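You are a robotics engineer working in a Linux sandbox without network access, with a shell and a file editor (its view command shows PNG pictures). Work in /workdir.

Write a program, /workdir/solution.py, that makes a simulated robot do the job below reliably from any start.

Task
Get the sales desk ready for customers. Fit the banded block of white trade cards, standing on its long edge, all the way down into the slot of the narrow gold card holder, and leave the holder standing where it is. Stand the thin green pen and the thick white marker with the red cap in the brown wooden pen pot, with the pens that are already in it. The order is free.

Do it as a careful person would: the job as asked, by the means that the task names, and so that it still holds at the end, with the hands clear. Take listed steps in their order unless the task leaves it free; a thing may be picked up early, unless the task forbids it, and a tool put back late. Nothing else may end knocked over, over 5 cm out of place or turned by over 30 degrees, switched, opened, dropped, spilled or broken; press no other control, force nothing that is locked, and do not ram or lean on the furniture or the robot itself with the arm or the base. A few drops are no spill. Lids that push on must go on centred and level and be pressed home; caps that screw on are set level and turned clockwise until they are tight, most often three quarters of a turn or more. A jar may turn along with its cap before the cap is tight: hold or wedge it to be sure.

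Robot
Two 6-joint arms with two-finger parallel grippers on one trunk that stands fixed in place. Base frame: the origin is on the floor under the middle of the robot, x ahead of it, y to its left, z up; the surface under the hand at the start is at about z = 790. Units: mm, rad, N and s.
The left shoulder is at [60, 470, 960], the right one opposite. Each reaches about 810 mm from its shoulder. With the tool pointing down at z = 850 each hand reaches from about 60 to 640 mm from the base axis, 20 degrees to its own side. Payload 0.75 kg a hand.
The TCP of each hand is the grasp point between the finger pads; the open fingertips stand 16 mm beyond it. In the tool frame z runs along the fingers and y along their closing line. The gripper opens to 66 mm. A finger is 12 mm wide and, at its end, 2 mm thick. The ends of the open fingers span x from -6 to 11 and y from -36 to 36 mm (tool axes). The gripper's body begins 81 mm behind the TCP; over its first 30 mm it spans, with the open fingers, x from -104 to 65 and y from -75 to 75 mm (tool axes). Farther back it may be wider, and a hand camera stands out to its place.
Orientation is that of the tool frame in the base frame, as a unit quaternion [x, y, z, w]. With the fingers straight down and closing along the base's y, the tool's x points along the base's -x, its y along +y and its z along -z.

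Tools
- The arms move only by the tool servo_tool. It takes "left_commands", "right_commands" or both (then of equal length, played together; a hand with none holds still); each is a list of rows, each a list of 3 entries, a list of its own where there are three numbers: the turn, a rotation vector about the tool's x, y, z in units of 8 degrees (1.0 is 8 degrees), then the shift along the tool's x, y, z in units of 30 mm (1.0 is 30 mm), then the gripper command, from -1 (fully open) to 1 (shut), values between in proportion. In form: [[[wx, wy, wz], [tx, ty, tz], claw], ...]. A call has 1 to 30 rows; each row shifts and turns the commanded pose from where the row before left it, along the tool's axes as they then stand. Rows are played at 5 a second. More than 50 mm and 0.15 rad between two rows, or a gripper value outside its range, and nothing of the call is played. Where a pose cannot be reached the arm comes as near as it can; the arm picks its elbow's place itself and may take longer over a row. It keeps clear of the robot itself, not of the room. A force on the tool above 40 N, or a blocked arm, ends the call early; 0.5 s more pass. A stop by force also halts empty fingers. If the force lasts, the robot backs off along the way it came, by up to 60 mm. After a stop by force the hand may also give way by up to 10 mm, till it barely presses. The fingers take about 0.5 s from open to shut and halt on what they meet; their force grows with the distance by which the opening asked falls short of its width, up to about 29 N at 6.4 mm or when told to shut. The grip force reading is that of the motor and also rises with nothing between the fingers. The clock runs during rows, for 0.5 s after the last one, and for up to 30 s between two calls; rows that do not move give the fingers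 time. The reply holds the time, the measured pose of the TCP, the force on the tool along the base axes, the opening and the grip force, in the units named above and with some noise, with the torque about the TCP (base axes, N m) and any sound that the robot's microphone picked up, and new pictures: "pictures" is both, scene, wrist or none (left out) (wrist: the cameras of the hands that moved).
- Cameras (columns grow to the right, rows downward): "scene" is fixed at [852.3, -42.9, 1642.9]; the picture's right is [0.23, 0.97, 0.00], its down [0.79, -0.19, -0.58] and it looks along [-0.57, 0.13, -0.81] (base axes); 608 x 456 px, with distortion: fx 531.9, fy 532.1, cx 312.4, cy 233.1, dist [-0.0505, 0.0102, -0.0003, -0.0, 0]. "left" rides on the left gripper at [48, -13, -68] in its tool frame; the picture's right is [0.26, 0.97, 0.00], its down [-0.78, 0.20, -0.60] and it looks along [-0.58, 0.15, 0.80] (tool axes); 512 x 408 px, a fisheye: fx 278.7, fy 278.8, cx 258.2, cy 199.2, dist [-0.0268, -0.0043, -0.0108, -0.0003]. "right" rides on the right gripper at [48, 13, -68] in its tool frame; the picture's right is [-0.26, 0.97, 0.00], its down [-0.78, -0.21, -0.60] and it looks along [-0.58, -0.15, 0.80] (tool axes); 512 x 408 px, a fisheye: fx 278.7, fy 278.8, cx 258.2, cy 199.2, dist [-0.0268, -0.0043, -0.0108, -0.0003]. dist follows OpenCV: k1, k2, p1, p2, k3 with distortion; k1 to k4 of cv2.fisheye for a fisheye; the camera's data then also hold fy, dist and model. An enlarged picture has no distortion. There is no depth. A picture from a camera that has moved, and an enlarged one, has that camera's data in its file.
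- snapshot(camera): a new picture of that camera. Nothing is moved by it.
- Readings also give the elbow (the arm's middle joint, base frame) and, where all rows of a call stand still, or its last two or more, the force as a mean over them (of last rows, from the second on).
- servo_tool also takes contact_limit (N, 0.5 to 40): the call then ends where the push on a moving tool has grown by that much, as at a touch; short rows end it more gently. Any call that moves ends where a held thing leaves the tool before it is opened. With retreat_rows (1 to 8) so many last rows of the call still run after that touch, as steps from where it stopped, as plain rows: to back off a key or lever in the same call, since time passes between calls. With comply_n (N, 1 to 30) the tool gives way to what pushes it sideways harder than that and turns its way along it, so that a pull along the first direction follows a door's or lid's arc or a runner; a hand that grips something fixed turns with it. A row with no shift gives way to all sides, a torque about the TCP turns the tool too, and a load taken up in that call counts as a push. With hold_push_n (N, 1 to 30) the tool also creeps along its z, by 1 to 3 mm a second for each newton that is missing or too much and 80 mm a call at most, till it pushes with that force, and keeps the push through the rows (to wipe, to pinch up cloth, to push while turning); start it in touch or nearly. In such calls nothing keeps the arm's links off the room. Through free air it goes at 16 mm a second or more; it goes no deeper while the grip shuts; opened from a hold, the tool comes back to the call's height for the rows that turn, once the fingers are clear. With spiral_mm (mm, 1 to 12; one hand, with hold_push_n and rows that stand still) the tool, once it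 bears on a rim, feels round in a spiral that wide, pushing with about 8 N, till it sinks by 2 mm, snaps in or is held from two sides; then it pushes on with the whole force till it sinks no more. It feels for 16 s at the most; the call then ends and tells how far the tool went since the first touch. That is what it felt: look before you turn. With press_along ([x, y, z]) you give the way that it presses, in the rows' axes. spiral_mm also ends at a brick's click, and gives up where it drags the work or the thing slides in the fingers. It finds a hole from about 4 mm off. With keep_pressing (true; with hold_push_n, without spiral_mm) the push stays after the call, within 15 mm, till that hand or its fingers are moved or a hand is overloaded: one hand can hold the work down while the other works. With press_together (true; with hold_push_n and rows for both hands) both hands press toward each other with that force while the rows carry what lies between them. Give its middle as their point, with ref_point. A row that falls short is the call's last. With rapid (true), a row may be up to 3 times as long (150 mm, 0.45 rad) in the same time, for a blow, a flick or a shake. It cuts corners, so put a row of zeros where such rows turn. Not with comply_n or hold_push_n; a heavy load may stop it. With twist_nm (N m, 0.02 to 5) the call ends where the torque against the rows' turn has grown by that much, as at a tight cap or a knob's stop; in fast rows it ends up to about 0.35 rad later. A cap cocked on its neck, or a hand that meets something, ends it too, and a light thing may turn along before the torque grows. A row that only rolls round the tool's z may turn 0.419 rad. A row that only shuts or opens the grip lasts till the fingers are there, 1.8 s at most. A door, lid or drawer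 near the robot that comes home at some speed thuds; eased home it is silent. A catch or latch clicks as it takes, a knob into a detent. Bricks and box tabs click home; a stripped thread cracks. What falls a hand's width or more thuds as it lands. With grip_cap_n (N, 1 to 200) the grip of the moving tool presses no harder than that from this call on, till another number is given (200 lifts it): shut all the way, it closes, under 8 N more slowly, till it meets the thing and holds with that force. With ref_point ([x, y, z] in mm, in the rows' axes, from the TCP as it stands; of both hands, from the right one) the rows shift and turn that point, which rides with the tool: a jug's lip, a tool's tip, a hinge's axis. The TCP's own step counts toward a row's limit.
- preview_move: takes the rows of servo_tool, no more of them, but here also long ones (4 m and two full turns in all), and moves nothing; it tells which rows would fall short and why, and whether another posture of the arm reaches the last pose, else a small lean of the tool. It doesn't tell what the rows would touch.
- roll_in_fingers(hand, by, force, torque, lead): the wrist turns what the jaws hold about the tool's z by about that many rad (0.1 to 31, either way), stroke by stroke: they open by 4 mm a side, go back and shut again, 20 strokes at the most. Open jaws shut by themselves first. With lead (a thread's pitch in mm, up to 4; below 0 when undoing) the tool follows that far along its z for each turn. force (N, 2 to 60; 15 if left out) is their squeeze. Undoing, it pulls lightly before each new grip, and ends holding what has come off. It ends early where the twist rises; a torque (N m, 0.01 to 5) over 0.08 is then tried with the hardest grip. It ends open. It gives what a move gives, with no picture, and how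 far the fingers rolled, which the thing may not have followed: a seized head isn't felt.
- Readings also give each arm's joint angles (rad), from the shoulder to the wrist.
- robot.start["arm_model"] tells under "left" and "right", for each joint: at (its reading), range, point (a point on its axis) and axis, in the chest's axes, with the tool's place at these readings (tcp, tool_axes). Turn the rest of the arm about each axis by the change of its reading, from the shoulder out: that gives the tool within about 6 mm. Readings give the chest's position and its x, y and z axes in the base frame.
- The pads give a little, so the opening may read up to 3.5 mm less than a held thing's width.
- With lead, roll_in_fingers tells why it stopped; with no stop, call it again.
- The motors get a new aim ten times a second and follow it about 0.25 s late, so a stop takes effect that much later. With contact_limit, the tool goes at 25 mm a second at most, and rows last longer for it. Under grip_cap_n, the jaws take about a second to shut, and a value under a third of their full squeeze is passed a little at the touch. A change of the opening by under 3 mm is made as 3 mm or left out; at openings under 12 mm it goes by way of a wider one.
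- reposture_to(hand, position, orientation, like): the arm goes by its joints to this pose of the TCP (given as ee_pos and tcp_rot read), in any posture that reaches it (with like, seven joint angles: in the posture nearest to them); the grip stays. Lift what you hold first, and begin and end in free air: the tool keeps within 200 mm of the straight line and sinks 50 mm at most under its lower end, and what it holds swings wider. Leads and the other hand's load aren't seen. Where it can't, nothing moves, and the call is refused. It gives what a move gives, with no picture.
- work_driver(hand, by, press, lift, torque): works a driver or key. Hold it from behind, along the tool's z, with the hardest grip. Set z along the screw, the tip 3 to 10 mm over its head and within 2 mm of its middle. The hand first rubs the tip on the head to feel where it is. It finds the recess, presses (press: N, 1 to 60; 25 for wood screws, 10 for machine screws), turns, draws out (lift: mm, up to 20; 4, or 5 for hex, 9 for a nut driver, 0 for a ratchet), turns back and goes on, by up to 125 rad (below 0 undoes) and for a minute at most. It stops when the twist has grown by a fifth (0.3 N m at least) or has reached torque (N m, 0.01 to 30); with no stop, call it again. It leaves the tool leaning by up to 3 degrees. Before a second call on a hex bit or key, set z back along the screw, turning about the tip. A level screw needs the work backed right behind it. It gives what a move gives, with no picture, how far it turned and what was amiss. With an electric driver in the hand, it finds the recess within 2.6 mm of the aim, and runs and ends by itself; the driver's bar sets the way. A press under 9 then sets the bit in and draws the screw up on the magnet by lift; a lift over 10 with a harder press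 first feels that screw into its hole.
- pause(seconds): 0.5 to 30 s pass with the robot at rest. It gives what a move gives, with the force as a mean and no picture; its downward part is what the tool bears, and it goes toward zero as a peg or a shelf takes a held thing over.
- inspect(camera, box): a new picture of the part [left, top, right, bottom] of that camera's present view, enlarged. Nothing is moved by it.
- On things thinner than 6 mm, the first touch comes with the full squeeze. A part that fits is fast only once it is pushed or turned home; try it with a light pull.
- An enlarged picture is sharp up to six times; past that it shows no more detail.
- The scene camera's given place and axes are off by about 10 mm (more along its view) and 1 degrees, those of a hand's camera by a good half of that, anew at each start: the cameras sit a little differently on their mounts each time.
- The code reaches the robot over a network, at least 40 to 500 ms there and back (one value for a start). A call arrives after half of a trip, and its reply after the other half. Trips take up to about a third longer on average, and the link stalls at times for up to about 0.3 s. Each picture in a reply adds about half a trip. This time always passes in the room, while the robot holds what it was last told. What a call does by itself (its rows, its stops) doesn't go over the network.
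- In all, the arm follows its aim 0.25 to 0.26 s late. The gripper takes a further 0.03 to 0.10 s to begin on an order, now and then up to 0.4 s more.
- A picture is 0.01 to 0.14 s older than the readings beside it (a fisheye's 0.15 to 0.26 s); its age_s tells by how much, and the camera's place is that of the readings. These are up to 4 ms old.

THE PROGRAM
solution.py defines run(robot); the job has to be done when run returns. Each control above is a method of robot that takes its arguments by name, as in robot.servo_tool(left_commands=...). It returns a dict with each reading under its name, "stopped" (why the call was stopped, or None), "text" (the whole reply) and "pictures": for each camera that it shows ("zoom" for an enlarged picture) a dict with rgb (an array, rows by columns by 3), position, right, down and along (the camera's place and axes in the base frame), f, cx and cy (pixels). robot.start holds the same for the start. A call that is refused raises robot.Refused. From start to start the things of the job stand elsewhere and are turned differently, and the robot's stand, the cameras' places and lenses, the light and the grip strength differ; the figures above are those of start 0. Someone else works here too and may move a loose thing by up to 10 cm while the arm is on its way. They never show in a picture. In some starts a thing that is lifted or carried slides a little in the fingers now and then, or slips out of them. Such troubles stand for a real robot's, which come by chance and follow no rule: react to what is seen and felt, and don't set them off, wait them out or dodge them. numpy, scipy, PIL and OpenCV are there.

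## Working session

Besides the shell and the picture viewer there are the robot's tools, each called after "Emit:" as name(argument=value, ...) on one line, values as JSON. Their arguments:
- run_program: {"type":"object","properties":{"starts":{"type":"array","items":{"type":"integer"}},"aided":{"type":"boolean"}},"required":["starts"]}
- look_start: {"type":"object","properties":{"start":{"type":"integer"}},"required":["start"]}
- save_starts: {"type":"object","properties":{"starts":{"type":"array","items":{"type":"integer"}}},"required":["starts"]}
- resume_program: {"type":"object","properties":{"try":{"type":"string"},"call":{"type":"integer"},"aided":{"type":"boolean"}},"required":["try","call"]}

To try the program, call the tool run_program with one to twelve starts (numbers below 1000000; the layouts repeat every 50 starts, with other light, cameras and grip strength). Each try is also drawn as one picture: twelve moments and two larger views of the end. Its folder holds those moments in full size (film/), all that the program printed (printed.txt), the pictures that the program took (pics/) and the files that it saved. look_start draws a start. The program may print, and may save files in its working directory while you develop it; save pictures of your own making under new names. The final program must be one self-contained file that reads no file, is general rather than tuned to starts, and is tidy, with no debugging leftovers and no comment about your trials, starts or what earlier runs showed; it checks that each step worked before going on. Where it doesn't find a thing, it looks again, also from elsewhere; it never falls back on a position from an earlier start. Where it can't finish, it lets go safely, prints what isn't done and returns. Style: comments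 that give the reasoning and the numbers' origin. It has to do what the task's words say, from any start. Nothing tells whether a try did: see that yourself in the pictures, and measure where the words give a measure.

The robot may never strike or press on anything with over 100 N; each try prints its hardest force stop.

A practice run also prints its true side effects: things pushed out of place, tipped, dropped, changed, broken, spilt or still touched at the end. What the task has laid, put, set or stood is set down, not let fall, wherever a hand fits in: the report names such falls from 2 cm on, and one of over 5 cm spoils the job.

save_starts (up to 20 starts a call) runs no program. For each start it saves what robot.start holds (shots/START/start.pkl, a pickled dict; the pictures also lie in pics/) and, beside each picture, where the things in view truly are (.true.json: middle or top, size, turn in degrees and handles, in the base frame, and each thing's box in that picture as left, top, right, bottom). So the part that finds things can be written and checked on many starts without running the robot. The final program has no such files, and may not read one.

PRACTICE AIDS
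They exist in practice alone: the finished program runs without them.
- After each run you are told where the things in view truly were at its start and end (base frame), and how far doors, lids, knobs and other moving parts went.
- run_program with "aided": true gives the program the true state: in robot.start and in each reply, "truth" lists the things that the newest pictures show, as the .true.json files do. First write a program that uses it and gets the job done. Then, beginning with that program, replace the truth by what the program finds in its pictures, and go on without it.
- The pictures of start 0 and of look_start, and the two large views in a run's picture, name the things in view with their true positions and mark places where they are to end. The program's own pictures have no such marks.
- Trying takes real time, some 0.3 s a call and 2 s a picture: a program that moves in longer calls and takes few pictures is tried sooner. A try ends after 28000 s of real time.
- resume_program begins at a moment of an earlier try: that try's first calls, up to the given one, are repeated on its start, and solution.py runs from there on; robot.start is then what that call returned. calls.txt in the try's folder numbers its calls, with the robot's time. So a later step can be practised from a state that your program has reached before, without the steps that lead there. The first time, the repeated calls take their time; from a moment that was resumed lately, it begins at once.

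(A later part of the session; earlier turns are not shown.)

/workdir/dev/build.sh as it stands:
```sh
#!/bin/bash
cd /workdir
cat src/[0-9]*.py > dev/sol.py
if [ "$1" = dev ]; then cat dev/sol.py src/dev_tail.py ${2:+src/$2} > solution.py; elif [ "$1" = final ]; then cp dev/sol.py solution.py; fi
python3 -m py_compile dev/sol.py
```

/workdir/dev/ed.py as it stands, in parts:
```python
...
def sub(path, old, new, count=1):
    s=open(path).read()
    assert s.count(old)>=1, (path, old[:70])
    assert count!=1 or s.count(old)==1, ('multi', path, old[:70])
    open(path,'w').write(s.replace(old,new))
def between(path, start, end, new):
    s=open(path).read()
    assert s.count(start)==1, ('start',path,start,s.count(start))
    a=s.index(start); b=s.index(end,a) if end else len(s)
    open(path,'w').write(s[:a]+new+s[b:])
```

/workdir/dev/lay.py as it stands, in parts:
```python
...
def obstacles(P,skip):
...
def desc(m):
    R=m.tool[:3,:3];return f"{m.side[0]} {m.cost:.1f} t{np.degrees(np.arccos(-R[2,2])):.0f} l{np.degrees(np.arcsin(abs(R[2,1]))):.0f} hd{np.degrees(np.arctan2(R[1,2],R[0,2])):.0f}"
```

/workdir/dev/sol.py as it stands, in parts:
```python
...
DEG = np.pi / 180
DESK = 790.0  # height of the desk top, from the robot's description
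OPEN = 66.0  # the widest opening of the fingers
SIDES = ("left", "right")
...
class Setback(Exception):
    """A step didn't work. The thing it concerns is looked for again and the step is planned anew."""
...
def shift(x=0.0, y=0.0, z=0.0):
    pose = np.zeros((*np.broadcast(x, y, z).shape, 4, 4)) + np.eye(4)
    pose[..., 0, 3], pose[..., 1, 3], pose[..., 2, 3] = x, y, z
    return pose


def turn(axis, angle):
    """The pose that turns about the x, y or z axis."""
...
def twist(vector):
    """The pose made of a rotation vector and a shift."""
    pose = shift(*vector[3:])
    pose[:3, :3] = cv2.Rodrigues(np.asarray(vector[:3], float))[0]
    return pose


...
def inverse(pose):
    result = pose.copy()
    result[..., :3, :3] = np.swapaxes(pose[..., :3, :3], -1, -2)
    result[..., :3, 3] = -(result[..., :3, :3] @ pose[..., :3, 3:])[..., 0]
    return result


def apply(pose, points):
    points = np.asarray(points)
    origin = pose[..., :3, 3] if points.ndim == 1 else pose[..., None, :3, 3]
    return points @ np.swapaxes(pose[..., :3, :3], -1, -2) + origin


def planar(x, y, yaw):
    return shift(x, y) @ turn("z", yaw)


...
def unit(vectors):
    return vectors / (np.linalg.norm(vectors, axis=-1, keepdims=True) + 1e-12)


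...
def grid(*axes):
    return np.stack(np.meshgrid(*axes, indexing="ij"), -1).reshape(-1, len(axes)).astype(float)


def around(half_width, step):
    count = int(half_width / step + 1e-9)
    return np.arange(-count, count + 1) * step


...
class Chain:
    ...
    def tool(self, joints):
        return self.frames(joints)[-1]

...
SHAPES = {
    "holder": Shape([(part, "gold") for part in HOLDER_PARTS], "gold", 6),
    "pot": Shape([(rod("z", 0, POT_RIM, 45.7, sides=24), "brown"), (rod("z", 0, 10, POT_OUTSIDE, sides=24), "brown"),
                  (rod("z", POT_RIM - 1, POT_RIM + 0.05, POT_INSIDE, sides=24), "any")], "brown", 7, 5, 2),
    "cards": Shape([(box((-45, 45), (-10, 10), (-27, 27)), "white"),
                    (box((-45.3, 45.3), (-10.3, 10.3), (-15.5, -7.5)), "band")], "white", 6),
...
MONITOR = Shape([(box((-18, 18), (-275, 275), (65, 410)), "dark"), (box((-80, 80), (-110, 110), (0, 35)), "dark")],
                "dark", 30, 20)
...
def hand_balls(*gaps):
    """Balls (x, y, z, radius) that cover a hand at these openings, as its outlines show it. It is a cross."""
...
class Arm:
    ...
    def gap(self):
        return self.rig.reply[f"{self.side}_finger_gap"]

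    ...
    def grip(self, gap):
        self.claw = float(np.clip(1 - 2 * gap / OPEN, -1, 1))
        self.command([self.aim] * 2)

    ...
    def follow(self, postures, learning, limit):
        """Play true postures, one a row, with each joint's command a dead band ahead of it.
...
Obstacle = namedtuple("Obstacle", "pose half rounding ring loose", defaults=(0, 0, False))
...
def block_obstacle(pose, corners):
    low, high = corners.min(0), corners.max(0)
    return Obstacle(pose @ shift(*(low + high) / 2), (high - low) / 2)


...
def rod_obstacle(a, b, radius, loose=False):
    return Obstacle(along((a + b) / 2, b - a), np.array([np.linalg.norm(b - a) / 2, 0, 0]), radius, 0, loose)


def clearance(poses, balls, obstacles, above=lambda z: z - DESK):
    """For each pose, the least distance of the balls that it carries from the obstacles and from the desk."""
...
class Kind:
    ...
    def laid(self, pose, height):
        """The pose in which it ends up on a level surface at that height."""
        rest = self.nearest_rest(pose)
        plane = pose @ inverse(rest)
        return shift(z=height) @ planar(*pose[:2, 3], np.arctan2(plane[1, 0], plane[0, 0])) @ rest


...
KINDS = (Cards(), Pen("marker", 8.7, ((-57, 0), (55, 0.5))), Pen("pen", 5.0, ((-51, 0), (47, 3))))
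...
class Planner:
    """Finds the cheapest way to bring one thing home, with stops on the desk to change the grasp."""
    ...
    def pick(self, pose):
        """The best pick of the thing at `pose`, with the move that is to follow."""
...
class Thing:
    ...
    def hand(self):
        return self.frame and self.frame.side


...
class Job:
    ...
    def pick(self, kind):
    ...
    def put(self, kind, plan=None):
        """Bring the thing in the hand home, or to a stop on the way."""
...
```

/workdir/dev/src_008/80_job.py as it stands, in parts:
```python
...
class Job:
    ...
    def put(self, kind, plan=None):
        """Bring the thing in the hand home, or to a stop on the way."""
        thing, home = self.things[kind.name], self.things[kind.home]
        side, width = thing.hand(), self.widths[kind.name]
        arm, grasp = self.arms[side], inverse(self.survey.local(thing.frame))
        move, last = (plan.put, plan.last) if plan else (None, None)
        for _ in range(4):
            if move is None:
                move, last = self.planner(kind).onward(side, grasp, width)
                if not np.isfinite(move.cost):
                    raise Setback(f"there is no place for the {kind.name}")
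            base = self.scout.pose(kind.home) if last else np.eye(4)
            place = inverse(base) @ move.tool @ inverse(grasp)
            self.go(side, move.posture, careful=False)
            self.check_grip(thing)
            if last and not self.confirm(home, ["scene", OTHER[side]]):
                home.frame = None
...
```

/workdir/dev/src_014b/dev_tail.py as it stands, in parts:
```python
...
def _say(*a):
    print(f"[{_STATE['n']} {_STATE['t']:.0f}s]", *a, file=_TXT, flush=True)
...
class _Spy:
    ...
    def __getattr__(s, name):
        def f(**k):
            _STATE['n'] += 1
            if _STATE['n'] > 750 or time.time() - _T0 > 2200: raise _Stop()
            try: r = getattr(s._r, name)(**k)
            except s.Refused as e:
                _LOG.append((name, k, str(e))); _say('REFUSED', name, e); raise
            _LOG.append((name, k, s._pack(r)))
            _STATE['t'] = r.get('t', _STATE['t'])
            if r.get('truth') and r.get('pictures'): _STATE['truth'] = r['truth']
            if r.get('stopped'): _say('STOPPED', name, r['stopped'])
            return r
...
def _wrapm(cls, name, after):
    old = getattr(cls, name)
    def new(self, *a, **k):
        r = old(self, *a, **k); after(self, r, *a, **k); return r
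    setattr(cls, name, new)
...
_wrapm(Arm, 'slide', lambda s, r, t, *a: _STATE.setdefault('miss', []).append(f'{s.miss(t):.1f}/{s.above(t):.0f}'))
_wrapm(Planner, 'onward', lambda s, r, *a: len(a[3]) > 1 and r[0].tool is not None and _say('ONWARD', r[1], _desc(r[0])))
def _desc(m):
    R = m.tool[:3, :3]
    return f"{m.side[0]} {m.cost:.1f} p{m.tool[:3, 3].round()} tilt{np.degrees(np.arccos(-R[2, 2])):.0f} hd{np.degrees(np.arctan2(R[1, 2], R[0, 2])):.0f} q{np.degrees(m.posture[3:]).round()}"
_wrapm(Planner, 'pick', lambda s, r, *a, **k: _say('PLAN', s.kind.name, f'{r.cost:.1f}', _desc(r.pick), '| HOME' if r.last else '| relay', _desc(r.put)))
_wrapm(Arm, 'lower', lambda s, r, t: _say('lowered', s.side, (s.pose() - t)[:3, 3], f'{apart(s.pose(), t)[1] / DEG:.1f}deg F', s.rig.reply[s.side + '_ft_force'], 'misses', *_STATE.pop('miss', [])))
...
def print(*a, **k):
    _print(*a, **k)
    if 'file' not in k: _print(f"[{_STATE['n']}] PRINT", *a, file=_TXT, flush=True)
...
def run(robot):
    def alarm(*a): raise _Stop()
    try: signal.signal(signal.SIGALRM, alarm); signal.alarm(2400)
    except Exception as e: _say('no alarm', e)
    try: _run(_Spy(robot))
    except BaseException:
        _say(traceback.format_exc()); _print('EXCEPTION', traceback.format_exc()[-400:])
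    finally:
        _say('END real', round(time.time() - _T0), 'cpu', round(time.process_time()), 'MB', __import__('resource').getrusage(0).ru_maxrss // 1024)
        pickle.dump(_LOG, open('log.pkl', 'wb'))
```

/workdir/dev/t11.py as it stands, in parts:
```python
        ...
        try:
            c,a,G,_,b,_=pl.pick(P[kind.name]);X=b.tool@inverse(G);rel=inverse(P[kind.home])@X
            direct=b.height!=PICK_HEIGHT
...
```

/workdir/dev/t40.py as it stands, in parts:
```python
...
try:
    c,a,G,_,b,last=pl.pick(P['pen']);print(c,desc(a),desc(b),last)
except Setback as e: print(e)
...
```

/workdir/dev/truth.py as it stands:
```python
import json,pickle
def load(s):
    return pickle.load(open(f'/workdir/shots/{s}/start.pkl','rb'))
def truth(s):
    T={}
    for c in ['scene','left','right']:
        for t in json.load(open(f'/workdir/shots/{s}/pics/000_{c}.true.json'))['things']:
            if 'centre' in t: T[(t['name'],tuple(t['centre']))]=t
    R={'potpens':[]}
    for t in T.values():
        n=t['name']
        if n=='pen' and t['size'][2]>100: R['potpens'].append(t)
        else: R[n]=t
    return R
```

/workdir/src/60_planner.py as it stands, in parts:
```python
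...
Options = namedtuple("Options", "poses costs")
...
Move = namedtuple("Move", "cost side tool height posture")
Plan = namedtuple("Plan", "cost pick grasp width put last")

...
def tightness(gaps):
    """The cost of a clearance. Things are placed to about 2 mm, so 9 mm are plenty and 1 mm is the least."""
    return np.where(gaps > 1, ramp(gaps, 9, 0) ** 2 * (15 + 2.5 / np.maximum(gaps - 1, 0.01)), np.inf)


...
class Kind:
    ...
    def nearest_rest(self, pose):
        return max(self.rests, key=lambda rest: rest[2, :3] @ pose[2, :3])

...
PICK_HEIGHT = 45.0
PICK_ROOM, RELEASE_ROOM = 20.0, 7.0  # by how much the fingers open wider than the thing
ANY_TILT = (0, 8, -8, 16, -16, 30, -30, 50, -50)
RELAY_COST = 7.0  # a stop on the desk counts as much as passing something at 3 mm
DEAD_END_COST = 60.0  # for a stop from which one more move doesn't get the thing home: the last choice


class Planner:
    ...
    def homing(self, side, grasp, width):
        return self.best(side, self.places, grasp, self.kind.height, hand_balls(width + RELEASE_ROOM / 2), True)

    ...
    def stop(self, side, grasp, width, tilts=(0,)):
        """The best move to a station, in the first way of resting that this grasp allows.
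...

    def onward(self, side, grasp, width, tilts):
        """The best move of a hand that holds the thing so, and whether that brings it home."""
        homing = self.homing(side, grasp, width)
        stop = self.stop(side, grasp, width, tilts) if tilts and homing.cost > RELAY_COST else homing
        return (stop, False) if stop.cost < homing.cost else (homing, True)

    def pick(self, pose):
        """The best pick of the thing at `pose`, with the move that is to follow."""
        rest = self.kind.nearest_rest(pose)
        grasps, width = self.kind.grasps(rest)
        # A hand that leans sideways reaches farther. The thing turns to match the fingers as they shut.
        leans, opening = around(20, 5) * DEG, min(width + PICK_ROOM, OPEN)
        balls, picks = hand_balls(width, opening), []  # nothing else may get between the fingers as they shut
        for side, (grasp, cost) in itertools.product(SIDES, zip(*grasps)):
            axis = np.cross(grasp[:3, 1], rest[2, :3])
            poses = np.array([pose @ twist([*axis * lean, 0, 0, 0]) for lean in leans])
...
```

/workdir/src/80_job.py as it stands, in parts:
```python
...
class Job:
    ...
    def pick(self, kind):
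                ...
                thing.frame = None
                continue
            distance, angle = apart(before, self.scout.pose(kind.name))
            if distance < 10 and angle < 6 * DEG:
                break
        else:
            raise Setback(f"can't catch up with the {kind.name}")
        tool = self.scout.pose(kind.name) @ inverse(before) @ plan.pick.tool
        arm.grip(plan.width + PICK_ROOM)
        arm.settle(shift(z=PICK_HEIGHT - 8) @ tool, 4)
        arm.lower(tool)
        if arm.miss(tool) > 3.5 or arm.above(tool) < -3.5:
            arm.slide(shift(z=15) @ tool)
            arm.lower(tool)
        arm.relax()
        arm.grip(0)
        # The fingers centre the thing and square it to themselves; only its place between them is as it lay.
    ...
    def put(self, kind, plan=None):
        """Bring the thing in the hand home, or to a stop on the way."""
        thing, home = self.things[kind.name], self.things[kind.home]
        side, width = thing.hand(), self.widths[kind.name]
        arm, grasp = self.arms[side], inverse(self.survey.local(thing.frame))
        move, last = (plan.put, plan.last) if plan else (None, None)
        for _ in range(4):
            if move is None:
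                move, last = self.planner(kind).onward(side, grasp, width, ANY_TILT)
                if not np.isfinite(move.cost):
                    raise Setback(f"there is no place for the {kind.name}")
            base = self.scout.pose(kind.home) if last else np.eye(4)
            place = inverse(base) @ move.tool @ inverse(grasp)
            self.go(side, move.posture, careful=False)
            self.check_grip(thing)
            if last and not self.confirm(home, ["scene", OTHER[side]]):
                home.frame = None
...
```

```bash
cd /workdir && cp -r src dev/src_016 && cat > dev/t42.py <<'EOF'
"""random layouts like the real ones: t42 module seed count kind [moved]"""
import sys,importlib,time
sys.path.insert(0,'/workdir/dev')
sys.modules['sol']=importlib.import_module(sys.argv[1])
from lay import *
rng=np.random.default_rng(int(sys.argv[2]));K={k.name:k for k in KINDS}[sys.argv[4]];moved=len(sys.argv)>5
R={'holder':((-260,-45),(-355,-95)),'cards':((-250,-45),(-495,-235)),'pen':((-250,-40),(-165,-20)),'marker':((-230,-45),(-645,-405))}
Z={'cards':27,'pen':5,'marker':8.7,'holder':0}
HB=np.c_[grid(np.linspace(-52,52,9),(-20,20),(3,27)),np.zeros(36)]
def free(P,n,X,gap):
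    O=[Obstacle(P['pot']@shift(z=57.5),np.array([4,0,57.5]),0,44)]+[block_obstacle(P['pot']@shift(117,-450),c) for c,_ in MONITOR.parts]
    O+=[block_obstacle(P[m],SHAPES[m].corners) for m in P if m not in('pot',n)]
    B=HB if n=='holder' else {k.name:k for k in KINDS}[n].balls
    return clearance(X[None],B,O,lambda z:z)[0]>gap
def make():
    P={'pot':shift(563+50*rng.integers(3),200+50*rng.integers(3),DESK)}
    for n,(xs,ys) in R.items():
        for _ in range(500):
            X=shift(z=Z[n])@P['pot']@planar(rng.uniform(*xs),rng.uniform(*ys),rng.uniform(0,2*np.pi))
            if free(P,n,X,22): break
        P[n]=X
    if moved:
        n=K.name
        for _ in range(500):
            a=rng.uniform(0,6.3);r=rng.uniform(40,100);X=shift(r*np.cos(a),r*np.sin(a))@P[n]
            if free(P,n,X,10) and X[0,3]>P['pot'][0,3]-270: break
        P[n]=X
    return P
def chain(P):
    o='';X=P[K.name];skip=[K.name];extra=[]
    if K.name!='cards': P['cards']=P['holder']@shift(0,3,30)
    if K.name=='pen': skip.append('marker');extra=[rod_obstacle(*apply(P['pot']@shift(8,20,73)@turn('y',-1.4),[[-58,0,0],[58,0,0]]),14,True)]
    S=grid(np.arange(P['pot'][0,3]-293+90,600,30),np.arange(-210,200,30))
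    pl=Planner(K,chains,obstacles(P,skip)+extra,P[K.home],(S,np.zeros(len(S))),[])
    for n in range(5):
        try: p=pl.pick(X)
        except Setback as e: return o+' FAIL',99
        if n==0: c0=p.cost
        sk=np.degrees(np.arcsin(abs(unit((X@p.grasp)[:2,1])@unit(p.pick.tool[:2,1])[::-1]*0+np.cross(np.r_[unit((X@p.grasp)[:2,1]),0],np.r_[unit(p.pick.tool[:2,1]),0])[2])))
        o+=f" | {desc(p.pick)} sk{sk:.0f} > {'HOME' if p.last else 'relay'} {p.put.cost:.0f}"
        if p.last: return o,c0
        X=K.laid(p.put.tool@inverse(p.grasp),DESK)
    return o+' LOOP FAIL',99
cs=[];t0=time.time()
for n in range(int(sys.argv[3])):
    P=make();X=P[K.name];o,c=chain(P);cs.append(c)
    if c>28 or any(f'sk{k}' in o for k in('15','30','45')): print(n,P['pot'][:2,3],X[:2,3],f"{np.degrees(np.arctan2(X[1,0],X[0,0])):.0f}",'hol',P['holder'][:2,3],f'{c:.0f}',o,flush=True)
cs=np.array(cs);print(K.name,'fail',(cs==99).sum(),'of',len(cs),'pct',np.percentile(cs,[50,75,90,95]),f'{time.time()-t0:.0f}s')
EOF
cd dev; export OMP_NUM_THREADS=1; (timeout 500 python3 t42.py sol016 1 120 pen > o1.txt; timeout 200 python3 t42.py sol016 1 60 cards >> o1.txt) & timeout 560 python3 t42.py sol016 1 80 marker > o2.txt; wait; cat o1.txt o2.txt | cut -c1-170
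```

```text
pen fail 0 of 120 pct [ 7.  9. 13. 15.] 154s
cards fail 0 of 60 pct [ 9. 12. 14. 16.] 34s
marker fail 0 of 80 pct [12. 13. 13. 13.] 235s
```

```bash
cd /workdir/dev; export OMP_NUM_THREADS=1; (timeout 400 python3 t42.py sol016 2 150 pen m > o1.txt; timeout 150 python3 t42.py sol016 2 120 cards m >> o1.txt) & timeout 560 python3 t42.py sol016 2 110 marker m > o2.txt; wait; cat o1.txt o2.txt | cut -c1-170
```

```text
0 [663. 200.] [684.  80.] 141 hol [467.  57.] 99  FAIL
9 [663. 250.] [653. 107.] -42 hol [525. 145.] 99  FAIL
11 [663. 250.] [662. 146.] -144 hol [479. -56.] 99  FAIL
112 [613. 250.] [628. 100.] 26 hol [448. 150.] 99  FAIL
139 [663. 200.] [584.  47.] 71 hol [612. -48.] 99  FAIL
pen fail 5 of 150 pct [ 5.  8. 12. 15.] 184s
cards fail 0 of 120 pct [ 9. 12. 16. 19.] 71s
50 [613. 300.] [584. -42.] -72 hol [477.  15.] 30  | r 18.2 t21 l15 hd64 sk0 > relay 12 | l 1.9 t45 l0 hd-30 sk0 > HOME 3
marker fail 0 of 110 pct [12. 13. 13. 14.] 324s
```

```bash
cd /workdir && cat > /tmp/e.py <<'EOF'
import sys; sys.path.insert(0,'dev')
from ed import *
p='src/60_planner.py'
sub(p,'Plan = namedtuple("Plan", "cost pick grasp width put last")','Plan = namedtuple("Plan", "cost pick grasp width opening put last")')
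sub(p,'''DEAD_END_COST = 60.0''','''SKEWS = (0, 15, -15, 30, -30, 45, -45)  # degrees by which the fingers may be off square to a thing that they take
DEAD_END_COST = 60.0''')
between(p,'    def pick(self, pose):\n',None,'''    def takings(self, pose, skew, opening):
        """The best move of each hand to each grasp of the thing at `pose`, with the fingers askew by that angle.

        A hand that leans sideways or comes down askew reaches farther. The thing turns to match as it shuts.
        """
        rest = self.kind.nearest_rest(pose)
        grasps, width = self.kind.grasps(rest)
        leans = around(20, 5) * DEG
        balls = hand_balls(width, opening)  # nothing else may get between the fingers as they shut
        itself = block_obstacle(pose, SHAPES[self.kind.name].corners)
        for side, (grasp, cost) in itertools.product(SIDES, zip(*grasps)):
            pivot = shift(*apply(pose @ grasp, [3, 0, 11]))
            turned, axis = pivot @ turn("z", skew) @ inverse(pivot) @ pose, np.cross(grasp[:3, 1], rest[2, :3])
            poses = np.array([turned @ twist([*axis * lean, 0, 0, 0]) for lean in leans])
            # Its lower finger has to stay above the desk, while the tips must still pass the thing's middle.
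            tips = apply(poses @ grasp, grid((-2, 8), (-opening / 2, opening / 2), [16]))[..., 2] - DESK
            lifts = (0.5 - tips.min(1)).clip(0)
            shallow = (lifts > 1) * (tips.mean(1) + lifts > rest[2, 3] - 1.5)
            costs = np.where(shallow, np.inf, cost + abs(leans) / (2.5 * DEG) + lifts)
            if skew:
                # The open fingers have to pass the thing as it lies, and it needs room to swing round.
                costs += tightness(clearance(poses @ grasp, hand_balls(opening), [itself], lambda z: z) + 3)
                costs += tightness(clearance(turned[None], self.kind.balls, self.obstacles, lambda z: z) + 3)
            move = self.best(side, Options(shift(z=lifts) @ poses, costs), grasp, PICK_HEIGHT, balls)
            if np.isfinite(move.cost):
                yield move, grasp

    def pick(self, pose):
        """The best pick of the thing at `pose`, with the move that is to follow."""
        _, width = self.kind.grasps(self.kind.nearest_rest(pose))
        best = Plan(np.inf, *[None] * 6)
        for skew in SKEWS:
            # A skewed grip may not square the thing fully, so it is a late choice and only leads to a stop.
            extra, opening = bool(skew) * (10 + abs(skew) / 5), min(width + PICK_ROOM + 0.3 * abs(skew), OPEN)
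            if best.cost < extra + LEAST_RELAY_COST:
                break
            picks = sorted(self.takings(pose, skew * DEG, opening), key=lambda each: each[0].cost)
            for relay, (move, grasp) in itertools.product((True,) if skew else (False, True), picks):
                if extra + move.cost + relay * LEAST_RELAY_COST < best.cost:
                    put = (self.stop if relay else self.homing)(move.side, grasp, width)
                    if extra + move.cost + put.cost < best.cost:
                        best = Plan(extra + move.cost + put.cost, move, grasp, width, opening, put, not relay)
        if not np.isfinite(best.cost):
            raise Setback(f"no hand can bring the {self.kind.name} to the {self.kind.home}")
        return best


''')
sub(p,'''RELAY_COST = 7.0  # a stop on the desk counts as much as passing something at 3 mm
''','''RELAY_COST = 7.0  # a stop on the desk counts as much as passing something at 3 mm
LEAST_RELAY_COST = RELAY_COST + 9  # a stop adds two moves, which seldom cost less than 9 with the last one
''')
sub(p,'''    def onward(self, side, grasp, width, tilts):''','''    def onward(self, side, grasp, width):''')
sub(p,'''self.stop(side, grasp, width, tilts) if tilts and homing.cost > RELAY_COST else homing''','''self.stop(side, grasp, width, ANY_TILT) if homing.cost > RELAY_COST else homing''')
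j='src/80_job.py'
sub(j,'arm.grip(plan.width + PICK_ROOM)','arm.grip(plan.opening)')
sub(j,'.onward(side, grasp, width, ANY_TILT)','.onward(side, grasp, width)')
d='src/dev_tail.py'
sub(d,"len(a[3]) > 1 and r[0].tool","r[0].tool")
sub(d,"f'{r.cost:.1f}', _desc(r.pick)","f'{r.cost:.1f} open {r.opening:.0f}', _desc(r.pick)")
sub(d,"time.time() - _T0 > 2200","time.time() - _T0 > 2700")
sub(d,"signal.alarm(2400)","signal.alarm(2900)")
EOF
python3 /tmp/e.py && bash dev/build.sh && python3 dev/lint.py | grep -v "^free\|unused local"; cd dev; sed -i 's/c,a,G,_,b,last=pl.pick/c,a,G,_,_,b,last=pl.pick/' t40.py t33.py; sed -i 's/c,a,G,_,b,_=pl.pick/c,a,G,_,_,b,_=pl.pick/g' t11.py; export OMP_NUM_THREADS=1; timeout 100 python3 t40.py; (timeout 450 python3 t42.py sol 2 150 pen m > o1.txt) & timeout 450 python3 t42.py sol 3 200 pen m > o2.txt; wait; cat o1.txt o2.txt | cut -c1-190
```

```text
unused top: ['run']
unused attrs: []
30.52283699305481 l 5.6 t45 l0 hd8 l 11.9 t45 l0 hd-120 False
l x-63 t45 f-1 kin3.8 gap -20 cards fore 40
l x-59 t45 f1 kin3.9 gap -28 h fore 40
0 [663. 200.] [684.  80.] 141 hol [467.  57.] 41  | l 9.3 t45 l0 hd6 sk45 > relay 13 | l 3.3 t30 l0 hd-150 sk0 > HOME 2
9 [663. 250.] [653. 107.] -42 hol [525. 145.] 30  | l 2.7 t30 l0 hd-12 sk30 > relay 11 | l 2.5 t30 l0 hd-30 sk0 > HOME 2
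11 [663. 250.] [662. 146.] -144 hol [479. -56.] 35  | l 10.3 t45 l0 hd21 sk15 > relay 12 | l 2.5 t30 l0 hd60 sk0 > HOME 2
112 [613. 250.] [628. 100.] 26 hol [448. 150.] 29  | l 4.8 t30 l0 hd11 sk15 > relay 11 | l 2.5 t30 l0 hd-45 sk0 > HOME 2
139 [663. 200.] [584.  47.] 71 hol [612. -48.] 34  | l 6.2 t45 l0 hd-79 sk30 > relay 12 | l 2.6 t30 l0 hd45 sk0 > HOME 2
pen fail 0 of 150 pct [ 5.  8. 12. 15.] 193s
51 [563. 250.] [571. 147.] 139 hol [450.  79.] 34  | l 3.6 t30 l0 hd4 sk45 > relay 11 | l 2.5 t30 l0 hd75 sk0 > HOME 1
61 [663. 300.] [663. 124.] 91 hol [500. 157.] 39  | l 8.4 t45 l0 hd-59 sk30 > relay 15 | l 5.6 t30 l0 hd-15 sk0 > HOME 2
172 [663. 300.] [693. 194.] 157 hol [562. -29.] 35  | l 7.5 t45 l0 hd7 sk30 > relay 11 | l 2.5 t30 l0 hd60 sk0 > HOME 2
pen fail 0 of 200 pct [ 6.  8. 12. 17.] 263s
```

```bash
cd /workdir; head -c 600 runs/016_start30/calls.txt; echo; grep -n "pause" runs/016_start30/calls.txt | head; ls runs/016_start30/pics | wc -l
```

```text
1 0.8 s inspect
2 1.2 s inspect
3 1.4 s inspect
4 6.5 s inspect
5 6.8 s inspect
6 7.0 s inspect
7 7.2 s inspect
8 7.8 s inspect
9 8.3 s inspect
10 12.7 s servo_tool
11 16.9 s servo_tool
12 17.8 s servo_tool
13 18.6 s servo_tool
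14 18.7 s snapshot
15 18.9 s snapshot
16 20.4 s snapshot
17 20.6 s inspect
18 20.8 s inspect
19 21.0 s snapshot
20 21.3 s inspect
21 24.4 s servo_tool
22 25.3 s servo_tool
23 25.4 s snapshot
24 31.9 s servo_tool
25 32.7 s servo_tool
26 32.8 s inspect
27 40.1 s servo_tool
28 45.1 s servo_tool
29 45.9 s servo_tool
30 46.1 s inspect
31 52.4 s servo_tool
32 53.2 s servo_too
93:93 150.4 s pause
272
```

View /workdir/runs/016_start30/film.png

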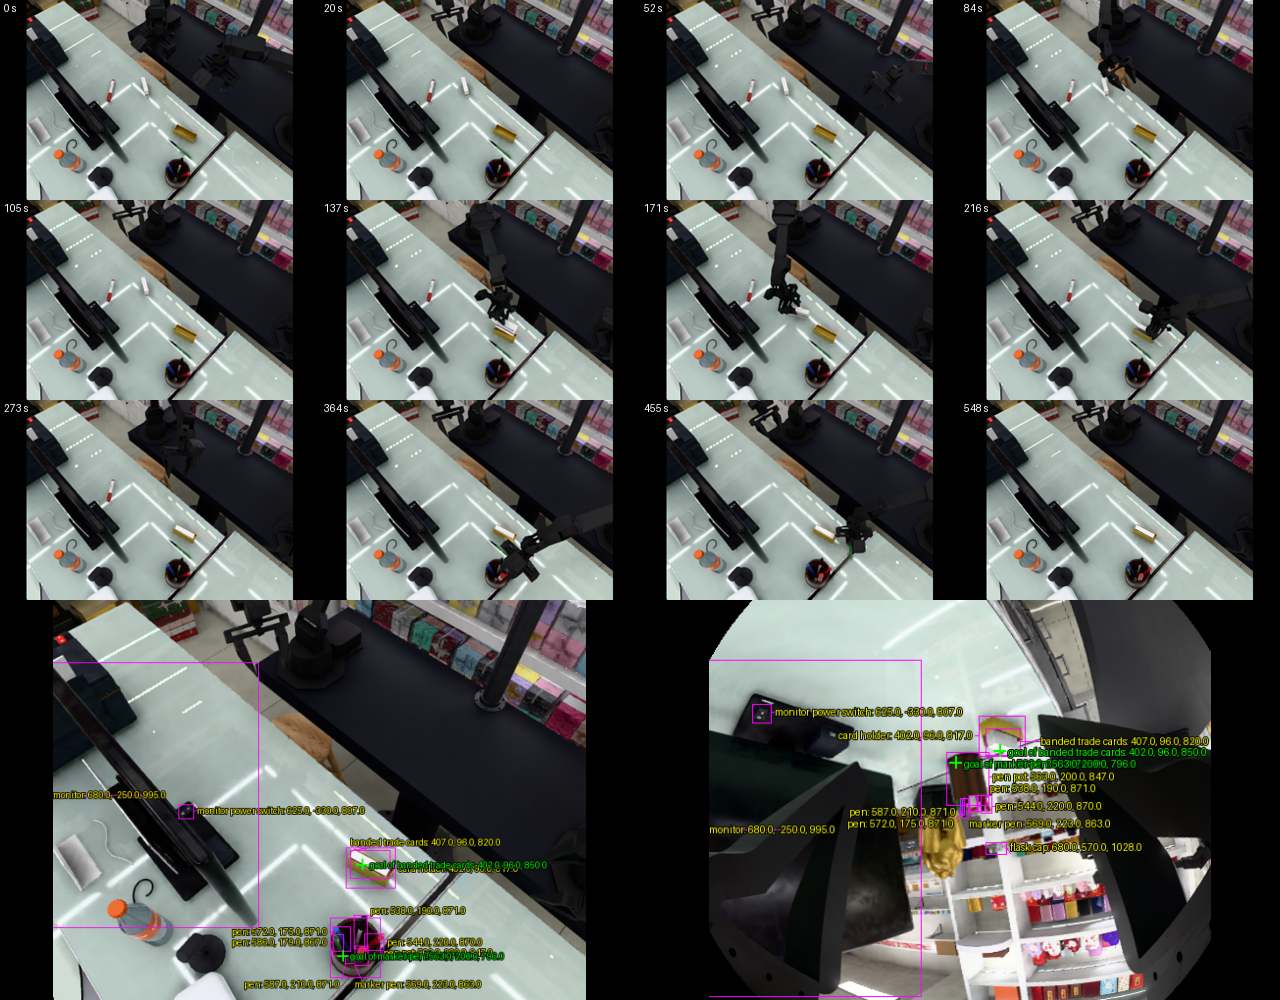

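```bash
cd /workdir && cat > src/x_skew.py <<'EOF'


_plain = Planner.pick
_SK = {}
def _skewed(self, pose):
    global SKEWS
    s = _SK.pop(self.kind.name, None)
    if s:
        keep, SKEWS = SKEWS, (s, -s)
        try:
            _say('FORCED SKEW', s); return _plain(self, pose)
        except Setback: _say('no skewed plan')
        finally: SKEWS = keep
    return _plain(self, pose)
Planner.pick = _skewed
def _held(s, g, t):
    _say('HELD', t.name, 'gap', s.arms[t.hand()].gap(), 'axis in tool', inverse(g)[:3, 0] * 100)
_wrapm(Job, 'measure_held', _held)
_run3 = run
def run(robot):
    k = int(robot.start['left_ee_pos'][0] * 10 + robot.start['right_ee_pos'][1] * 10) % 3
    _SK.update(pen=(45, 30, 45)[k], marker=(30, 45, 15)[k], cards=(0, 30, 0)[k])
    _run3(robot)
EOF
bash dev/build.sh dev x_skew.py && cp dev/sol.py dev/sol017.py
```

```text
(no output)
```

Emit:
run_program(starts=[34,84,82,85,81], aided=true)

```text
start 34: the program ran to its end; ended at 430 s after 287 calls; force stops 0; side effects: none; picture: runs/017_start34/film.png
truly, at the start (base frame, mm): banded trade cards middle [433.0, -182.0, 817.0], turned -79.0 degrees; card holder middle [457.0, 14.0, 817.0], turned -97.0 degrees; pen middle [622.0, 97.0, 795.0], turned 23.0 degrees; marker pen middle [548.0, -432.0, 799.0], turned 52.0 degrees; pen middle [638.0, 190.0, 871.0], turned -157.0 degrees; pen middle [652.0, 224.0, 871.0], turned 113.0 degrees; pen middle [673.0, 176.0, 871.0], turned -67.0 degrees; pen pot middle [663.0, 200.0, 847.0], turned 90.0 degrees; pen middle [687.0, 210.0, 871.0], turned 23.0 degrees
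truly, at the end (base frame, mm): banded trade cards middle [461.0, 13.0, 820.0], turned 83.0 degrees; card holder middle [457.0, 14.0, 817.0], turned -97.0 degrees; pen middle [692.0, 198.0, 866.0], turned -138.0 degrees; pen pot top [662.0, 200.0, 796.0], turned 90.0 degrees; marker pen middle [668.0, 219.0, 863.0], turned -26.0 degrees; pen middle [644.0, 220.0, 870.0], turned 106.0 degrees; pen middle [639.0, 189.0, 871.0], turned -157.0 degrees
truly, parts that move: desk cash drawer slides from 0 (shut) to 304 (open) mm: 0 at the start, 0 to 0 on the way, 0 at the end; monitor power switch turns from -7 (shut) to 7 (open) degrees: -7 at the start, -7 to -7 on the way, -7 at the end; desk keyboard tray slides from 0 (shut) to 240 (open) mm: 0 at the start, 0 to 0 on the way, 0 at the end
Done and seen: cards in the holder.
Done and seen: marker in the pot.
Done and seen: pen in the pot.

start 84: the program ran to its end; ended at 532 s after 308 calls; force stops 0; side effects: none; picture: runs/017_start84/film.png
truly, at the start (base frame, mm): banded trade cards middle [433.0, -182.0, 817.0], turned -79.0 degrees; card holder middle [457.0, 14.0, 817.0], turned -97.0 degrees; pen middle [622.0, 97.0, 795.0], turned 23.0 degrees; pen pot top [662.0, 200.0, 796.0], turned 90.0 degrees; marker pen middle [548.0, -432.0, 799.0], turned 52.0 degrees; pen middle [638.0, 190.0, 871.0], turned -157.0 degrees; pen middle [652.0, 224.0, 871.0], turned 113.0 degrees; pen middle [673.0, 176.0, 871.0], turned -67.0 degrees; pen pot middle [662.0, 200.0, 847.0], turned 90.0 degrees; pen middle [686.0, 210.0, 871.0], turned 23.0 degrees
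truly, at the end (base frame, mm): banded trade cards middle [460.0, 14.0, 820.0], turned 83.0 degrees; card holder middle [457.0, 14.0, 817.0], turned -97.0 degrees; pen middle [667.0, 176.0, 864.0], turned 39.0 degrees; pen pot top [662.0, 200.0, 796.0], turned 90.0 degrees; marker pen middle [665.0, 221.0, 864.0], turned 19.0 degrees; pen middle [646.0, 217.0, 869.0], turned 100.0 degrees; pen middle [641.0, 184.0, 870.0], turned -156.0 degrees; pen middle [652.0, 178.0, 870.0], turned -65.0 degrees; pen middle [678.0, 221.0, 869.0], turned 40.0 degrees
truly, parts that move: desk cash drawer slides from 0 (shut) to 304 (open) mm: 0 at the start, 0 to 0 on the way, 0 at the end; monitor power switch turns from -7 (shut) to 7 (open) degrees: -7 at the start, -7 to -7 on the way, -7 at the end; desk keyboard tray slides from 0 (shut) to 240 (open) mm: 0 at the start, 0 to 0 on the way, 0 at the end
Done and seen: cards in the holder.
Done and seen: marker in the pot.
Let go, but hidden from the cameras: pen in the pot.

start 82: the program ran to its end; ended at 605 s after 346 calls; force stops 0; side effects: card holder was pushed out of place; picture: runs/017_start82/film.png
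truly, at the start (base frame, mm): banded trade cards middle [503.0, -57.0, 817.0], turned 113.0 degrees; card holder middle [468.0, 78.0, 817.0], turned 9.0 degrees; pen middle [375.0, 147.0, 795.0], turned 101.0 degrees; marker pen middle [478.0, -190.0, 799.0], turned -67.0 degrees; pen middle [538.0, 240.0, 871.0], turned -157.0 degrees; pen middle [573.0, 226.0, 871.0], turned -67.0 degrees; pen middle [552.0, 274.0, 871.0], turned 113.0 degrees; pen pot middle [563.0, 250.0, 847.0], turned 90.0 degrees; pen middle [587.0, 260.0, 871.0], turned 23.0 degrees; monitor middle [680.0, -200.0, 995.0], turned -90.0 degrees; desk cash drawer middle [415.0, -22.0, 651.0], slid to 0.0 (shut 0.0, open 304.0); monitor power switch middle [625.0, -280.0, 807.0], turned to -7.0 degrees (shut -7.0, open 7.0)
truly, at the end (base frame, mm): banded trade cards middle [579.0, 117.0, 820.0], turned -87.0 degrees; card holder middle [574.0, 115.0, 817.0], turned -84.0 degrees; pen middle [535.0, 259.0, 867.0], turned 156.0 degrees; pen pot top [562.0, 250.0, 796.0], turned 90.0 degrees; marker pen middle [571.0, 269.0, 863.0], turned -29.0 degrees; pen middle [538.0, 240.0, 871.0], turned -157.0 degrees; pen middle [552.0, 274.0, 871.0], turned 113.0 degrees; pen middle [573.0, 226.0, 871.0], turned -67.0 degrees; pen middle [587.0, 259.0, 871.0], turned 25.0 degrees; pen pot middle [562.0, 250.0, 847.0], turned 90.0 degrees; monitor power switch middle [625.0, -280.0, 807.0], turned to -7.0 degrees (shut -7.0, open 7.0); monitor middle [680.0, -200.0, 995.0], turned -90.0 degrees
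truly, parts that move: desk cash drawer slides from 0 (shut) to 304 (open) mm: 0 at the start, 0 to 0 on the way, 0 at the end; monitor power switch turns from -7 (shut) to 7 (open) degrees: -7 at the start, -7 to -7 on the way, -7 at the end; desk keyboard tray slides from 0 (shut) to 240 (open) mm: 0 at the start, 0 to 0 on the way, 0 at the end; side cabinet top drawer slides from 0 (shut) to 360 (open) mm: 0 at the start, 0 to 0 on the way, 0 at the end
Setback: the right arm was stopped: stopped in row 7 (right hand): the held thing left the tool; the commanded pose is now the measured one.
Setback: the left arm was stopped: stopped in row 17 (left hand): the held thing left the tool; the commanded pose is now the measured one.
Done and seen: cards in the holder.
Done and seen: marker in the pot.
Done and seen: pen in the pot.

start 85: the program ran to its end; ended at 433 s after 284 calls; force stops 0; side effects: none; picture: runs/017_start85/film.png
truly, at the start (base frame, mm): banded trade cards middle [515.0, -64.0, 817.0], turned -59.0 degrees; card holder middle [559.0, 103.0, 817.0], turned 53.0 degrees; pen middle [436.0, 114.0, 795.0], turned 147.0 degrees; pen pot top [663.0, 250.0, 796.0], turned 90.0 degrees; marker pen middle [459.0, -212.0, 799.0], turned 79.0 degrees; pen middle [638.0, 240.0, 871.0], turned -157.0 degrees; pen middle [652.0, 274.0, 871.0], turned 113.0 degrees; pen middle [673.0, 226.0, 871.0], turned -67.0 degrees; pen pot middle [663.0, 250.0, 847.0], turned 90.0 degrees; pen middle [687.0, 260.0, 871.0], turned 23.0 degrees
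truly, at the end (base frame, mm): banded trade cards middle [560.0, 108.0, 820.0], turned -125.0 degrees; card holder middle [560.0, 104.0, 817.0], turned 53.0 degrees; pen middle [637.0, 263.0, 867.0], turned -31.0 degrees; pen pot top [662.0, 250.0, 796.0], turned 90.0 degrees; marker pen middle [655.0, 230.0, 863.0], turned -28.0 degrees; pen middle [638.0, 240.0, 871.0], turned -157.0 degrees; pen middle [652.0, 273.0, 871.0], turned 113.0 degrees; pen pot middle [662.0, 250.0, 847.0], turned 90.0 degrees; pen middle [673.0, 226.0, 871.0], turned -67.0 degrees; pen middle [687.0, 259.0, 871.0], turned 23.0 degrees
truly, parts that move: desk cash drawer slides from 0 (shut) to 304 (open) mm: 0 at the start, 0 to 0 on the way, 0 at the end; monitor power switch turns from -7 (shut) to 7 (open) degrees: -7 at the start, -7 to -7 on the way, -7 at the end; desk keyboard tray slides from 0 (shut) to 240 (open) mm: 0 at the start, 0 to 0 on the way, 0 at the end; side cabinet top drawer slides from 0 (shut) to 360 (open) mm: 0 at the start, 0 to 0 on the way, 0 at the end
Done and seen: cards in the holder.
Done and seen: marker in the pot.
Done and seen: pen in the pot.

start 81: the program ran to its end; ended at 757 s after 377 calls; force stops 1, the hardest at 40 N; side effects: none; picture: runs/017_start81/film.png
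truly, at the start (base frame, mm): banded trade cards middle [616.0, -61.0, 817.0], turned 90.0 degrees; card holder middle [613.0, 189.0, 817.0], turned -149.0 degrees; pen middle [450.0, 273.0, 795.0], turned 94.0 degrees; marker pen middle [553.0, -329.0, 799.0], turned -9.0 degrees; printer power switch middle [685.0, -850.0, 970.0], turned to -7.0 degrees (shut -7.0, open 7.0); desk stationery drawer middle [515.0, -884.0, 651.0], slid to 0.0 (shut 0.0, open 304.0)
truly, at the end (base frame, mm): banded trade cards middle [615.0, 186.0, 820.0], turned -149.0 degrees; card holder middle [613.0, 189.0, 817.0], turned -149.0 degrees; pen middle [636.0, 310.0, 867.0], turned -26.0 degrees; marker pen middle [671.0, 320.0, 863.0], turned -25.0 degrees; pen middle [638.0, 290.0, 871.0], turned -157.0 degrees; pen middle [652.0, 324.0, 871.0], turned 113.0 degrees; pen middle [673.0, 276.0, 871.0], turned -67.0 degrees; pen pot middle [663.0, 300.0, 847.0], turned 90.0 degrees; pen middle [687.0, 309.0, 871.0], turned 24.0 degrees
truly, parts that move: printer power switch turns from -7 (shut) to 7 (open) degrees: -7 at the start, -7 to -7 on the way, -7 at the end; desk stationery drawer slides from 0 (shut) to 304 (open) mm: 0 at the start, 0 to 0 on the way, 0 at the end; desk cash drawer slides from 0 (shut) to 304 (open) mm: 0 at the start, 0 to 0 on the way, 0 at the end; monitor power switch turns from -7 (shut) to 7 (open) degrees: -7 at the start, -7 to -7 on the way, -7 at the end; side cabinet top drawer slides from 0 (shut) to 360 (open) mm: 0 at the start, 0 to 0 on the way, 0 at the end; desk keyboard tray slides from 0 (shut) to 240 (open) mm: 0 at the start, 0 to 0 on the way, 0 at the end
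Setback: the right arm was stopped: stopped in row 6 (right hand): the force on the tool passed its limit at 40 N (the readings are from after the stop); the commanded pose is now the measured one.
Setback: the left arm was stopped: stopped in row 1 (left hand): the held thing left the tool; the commanded pose is now the measured one.
Done and seen: cards in the holder.
Done and seen: marker in the pot.
Done and seen: pen in the pot.
```

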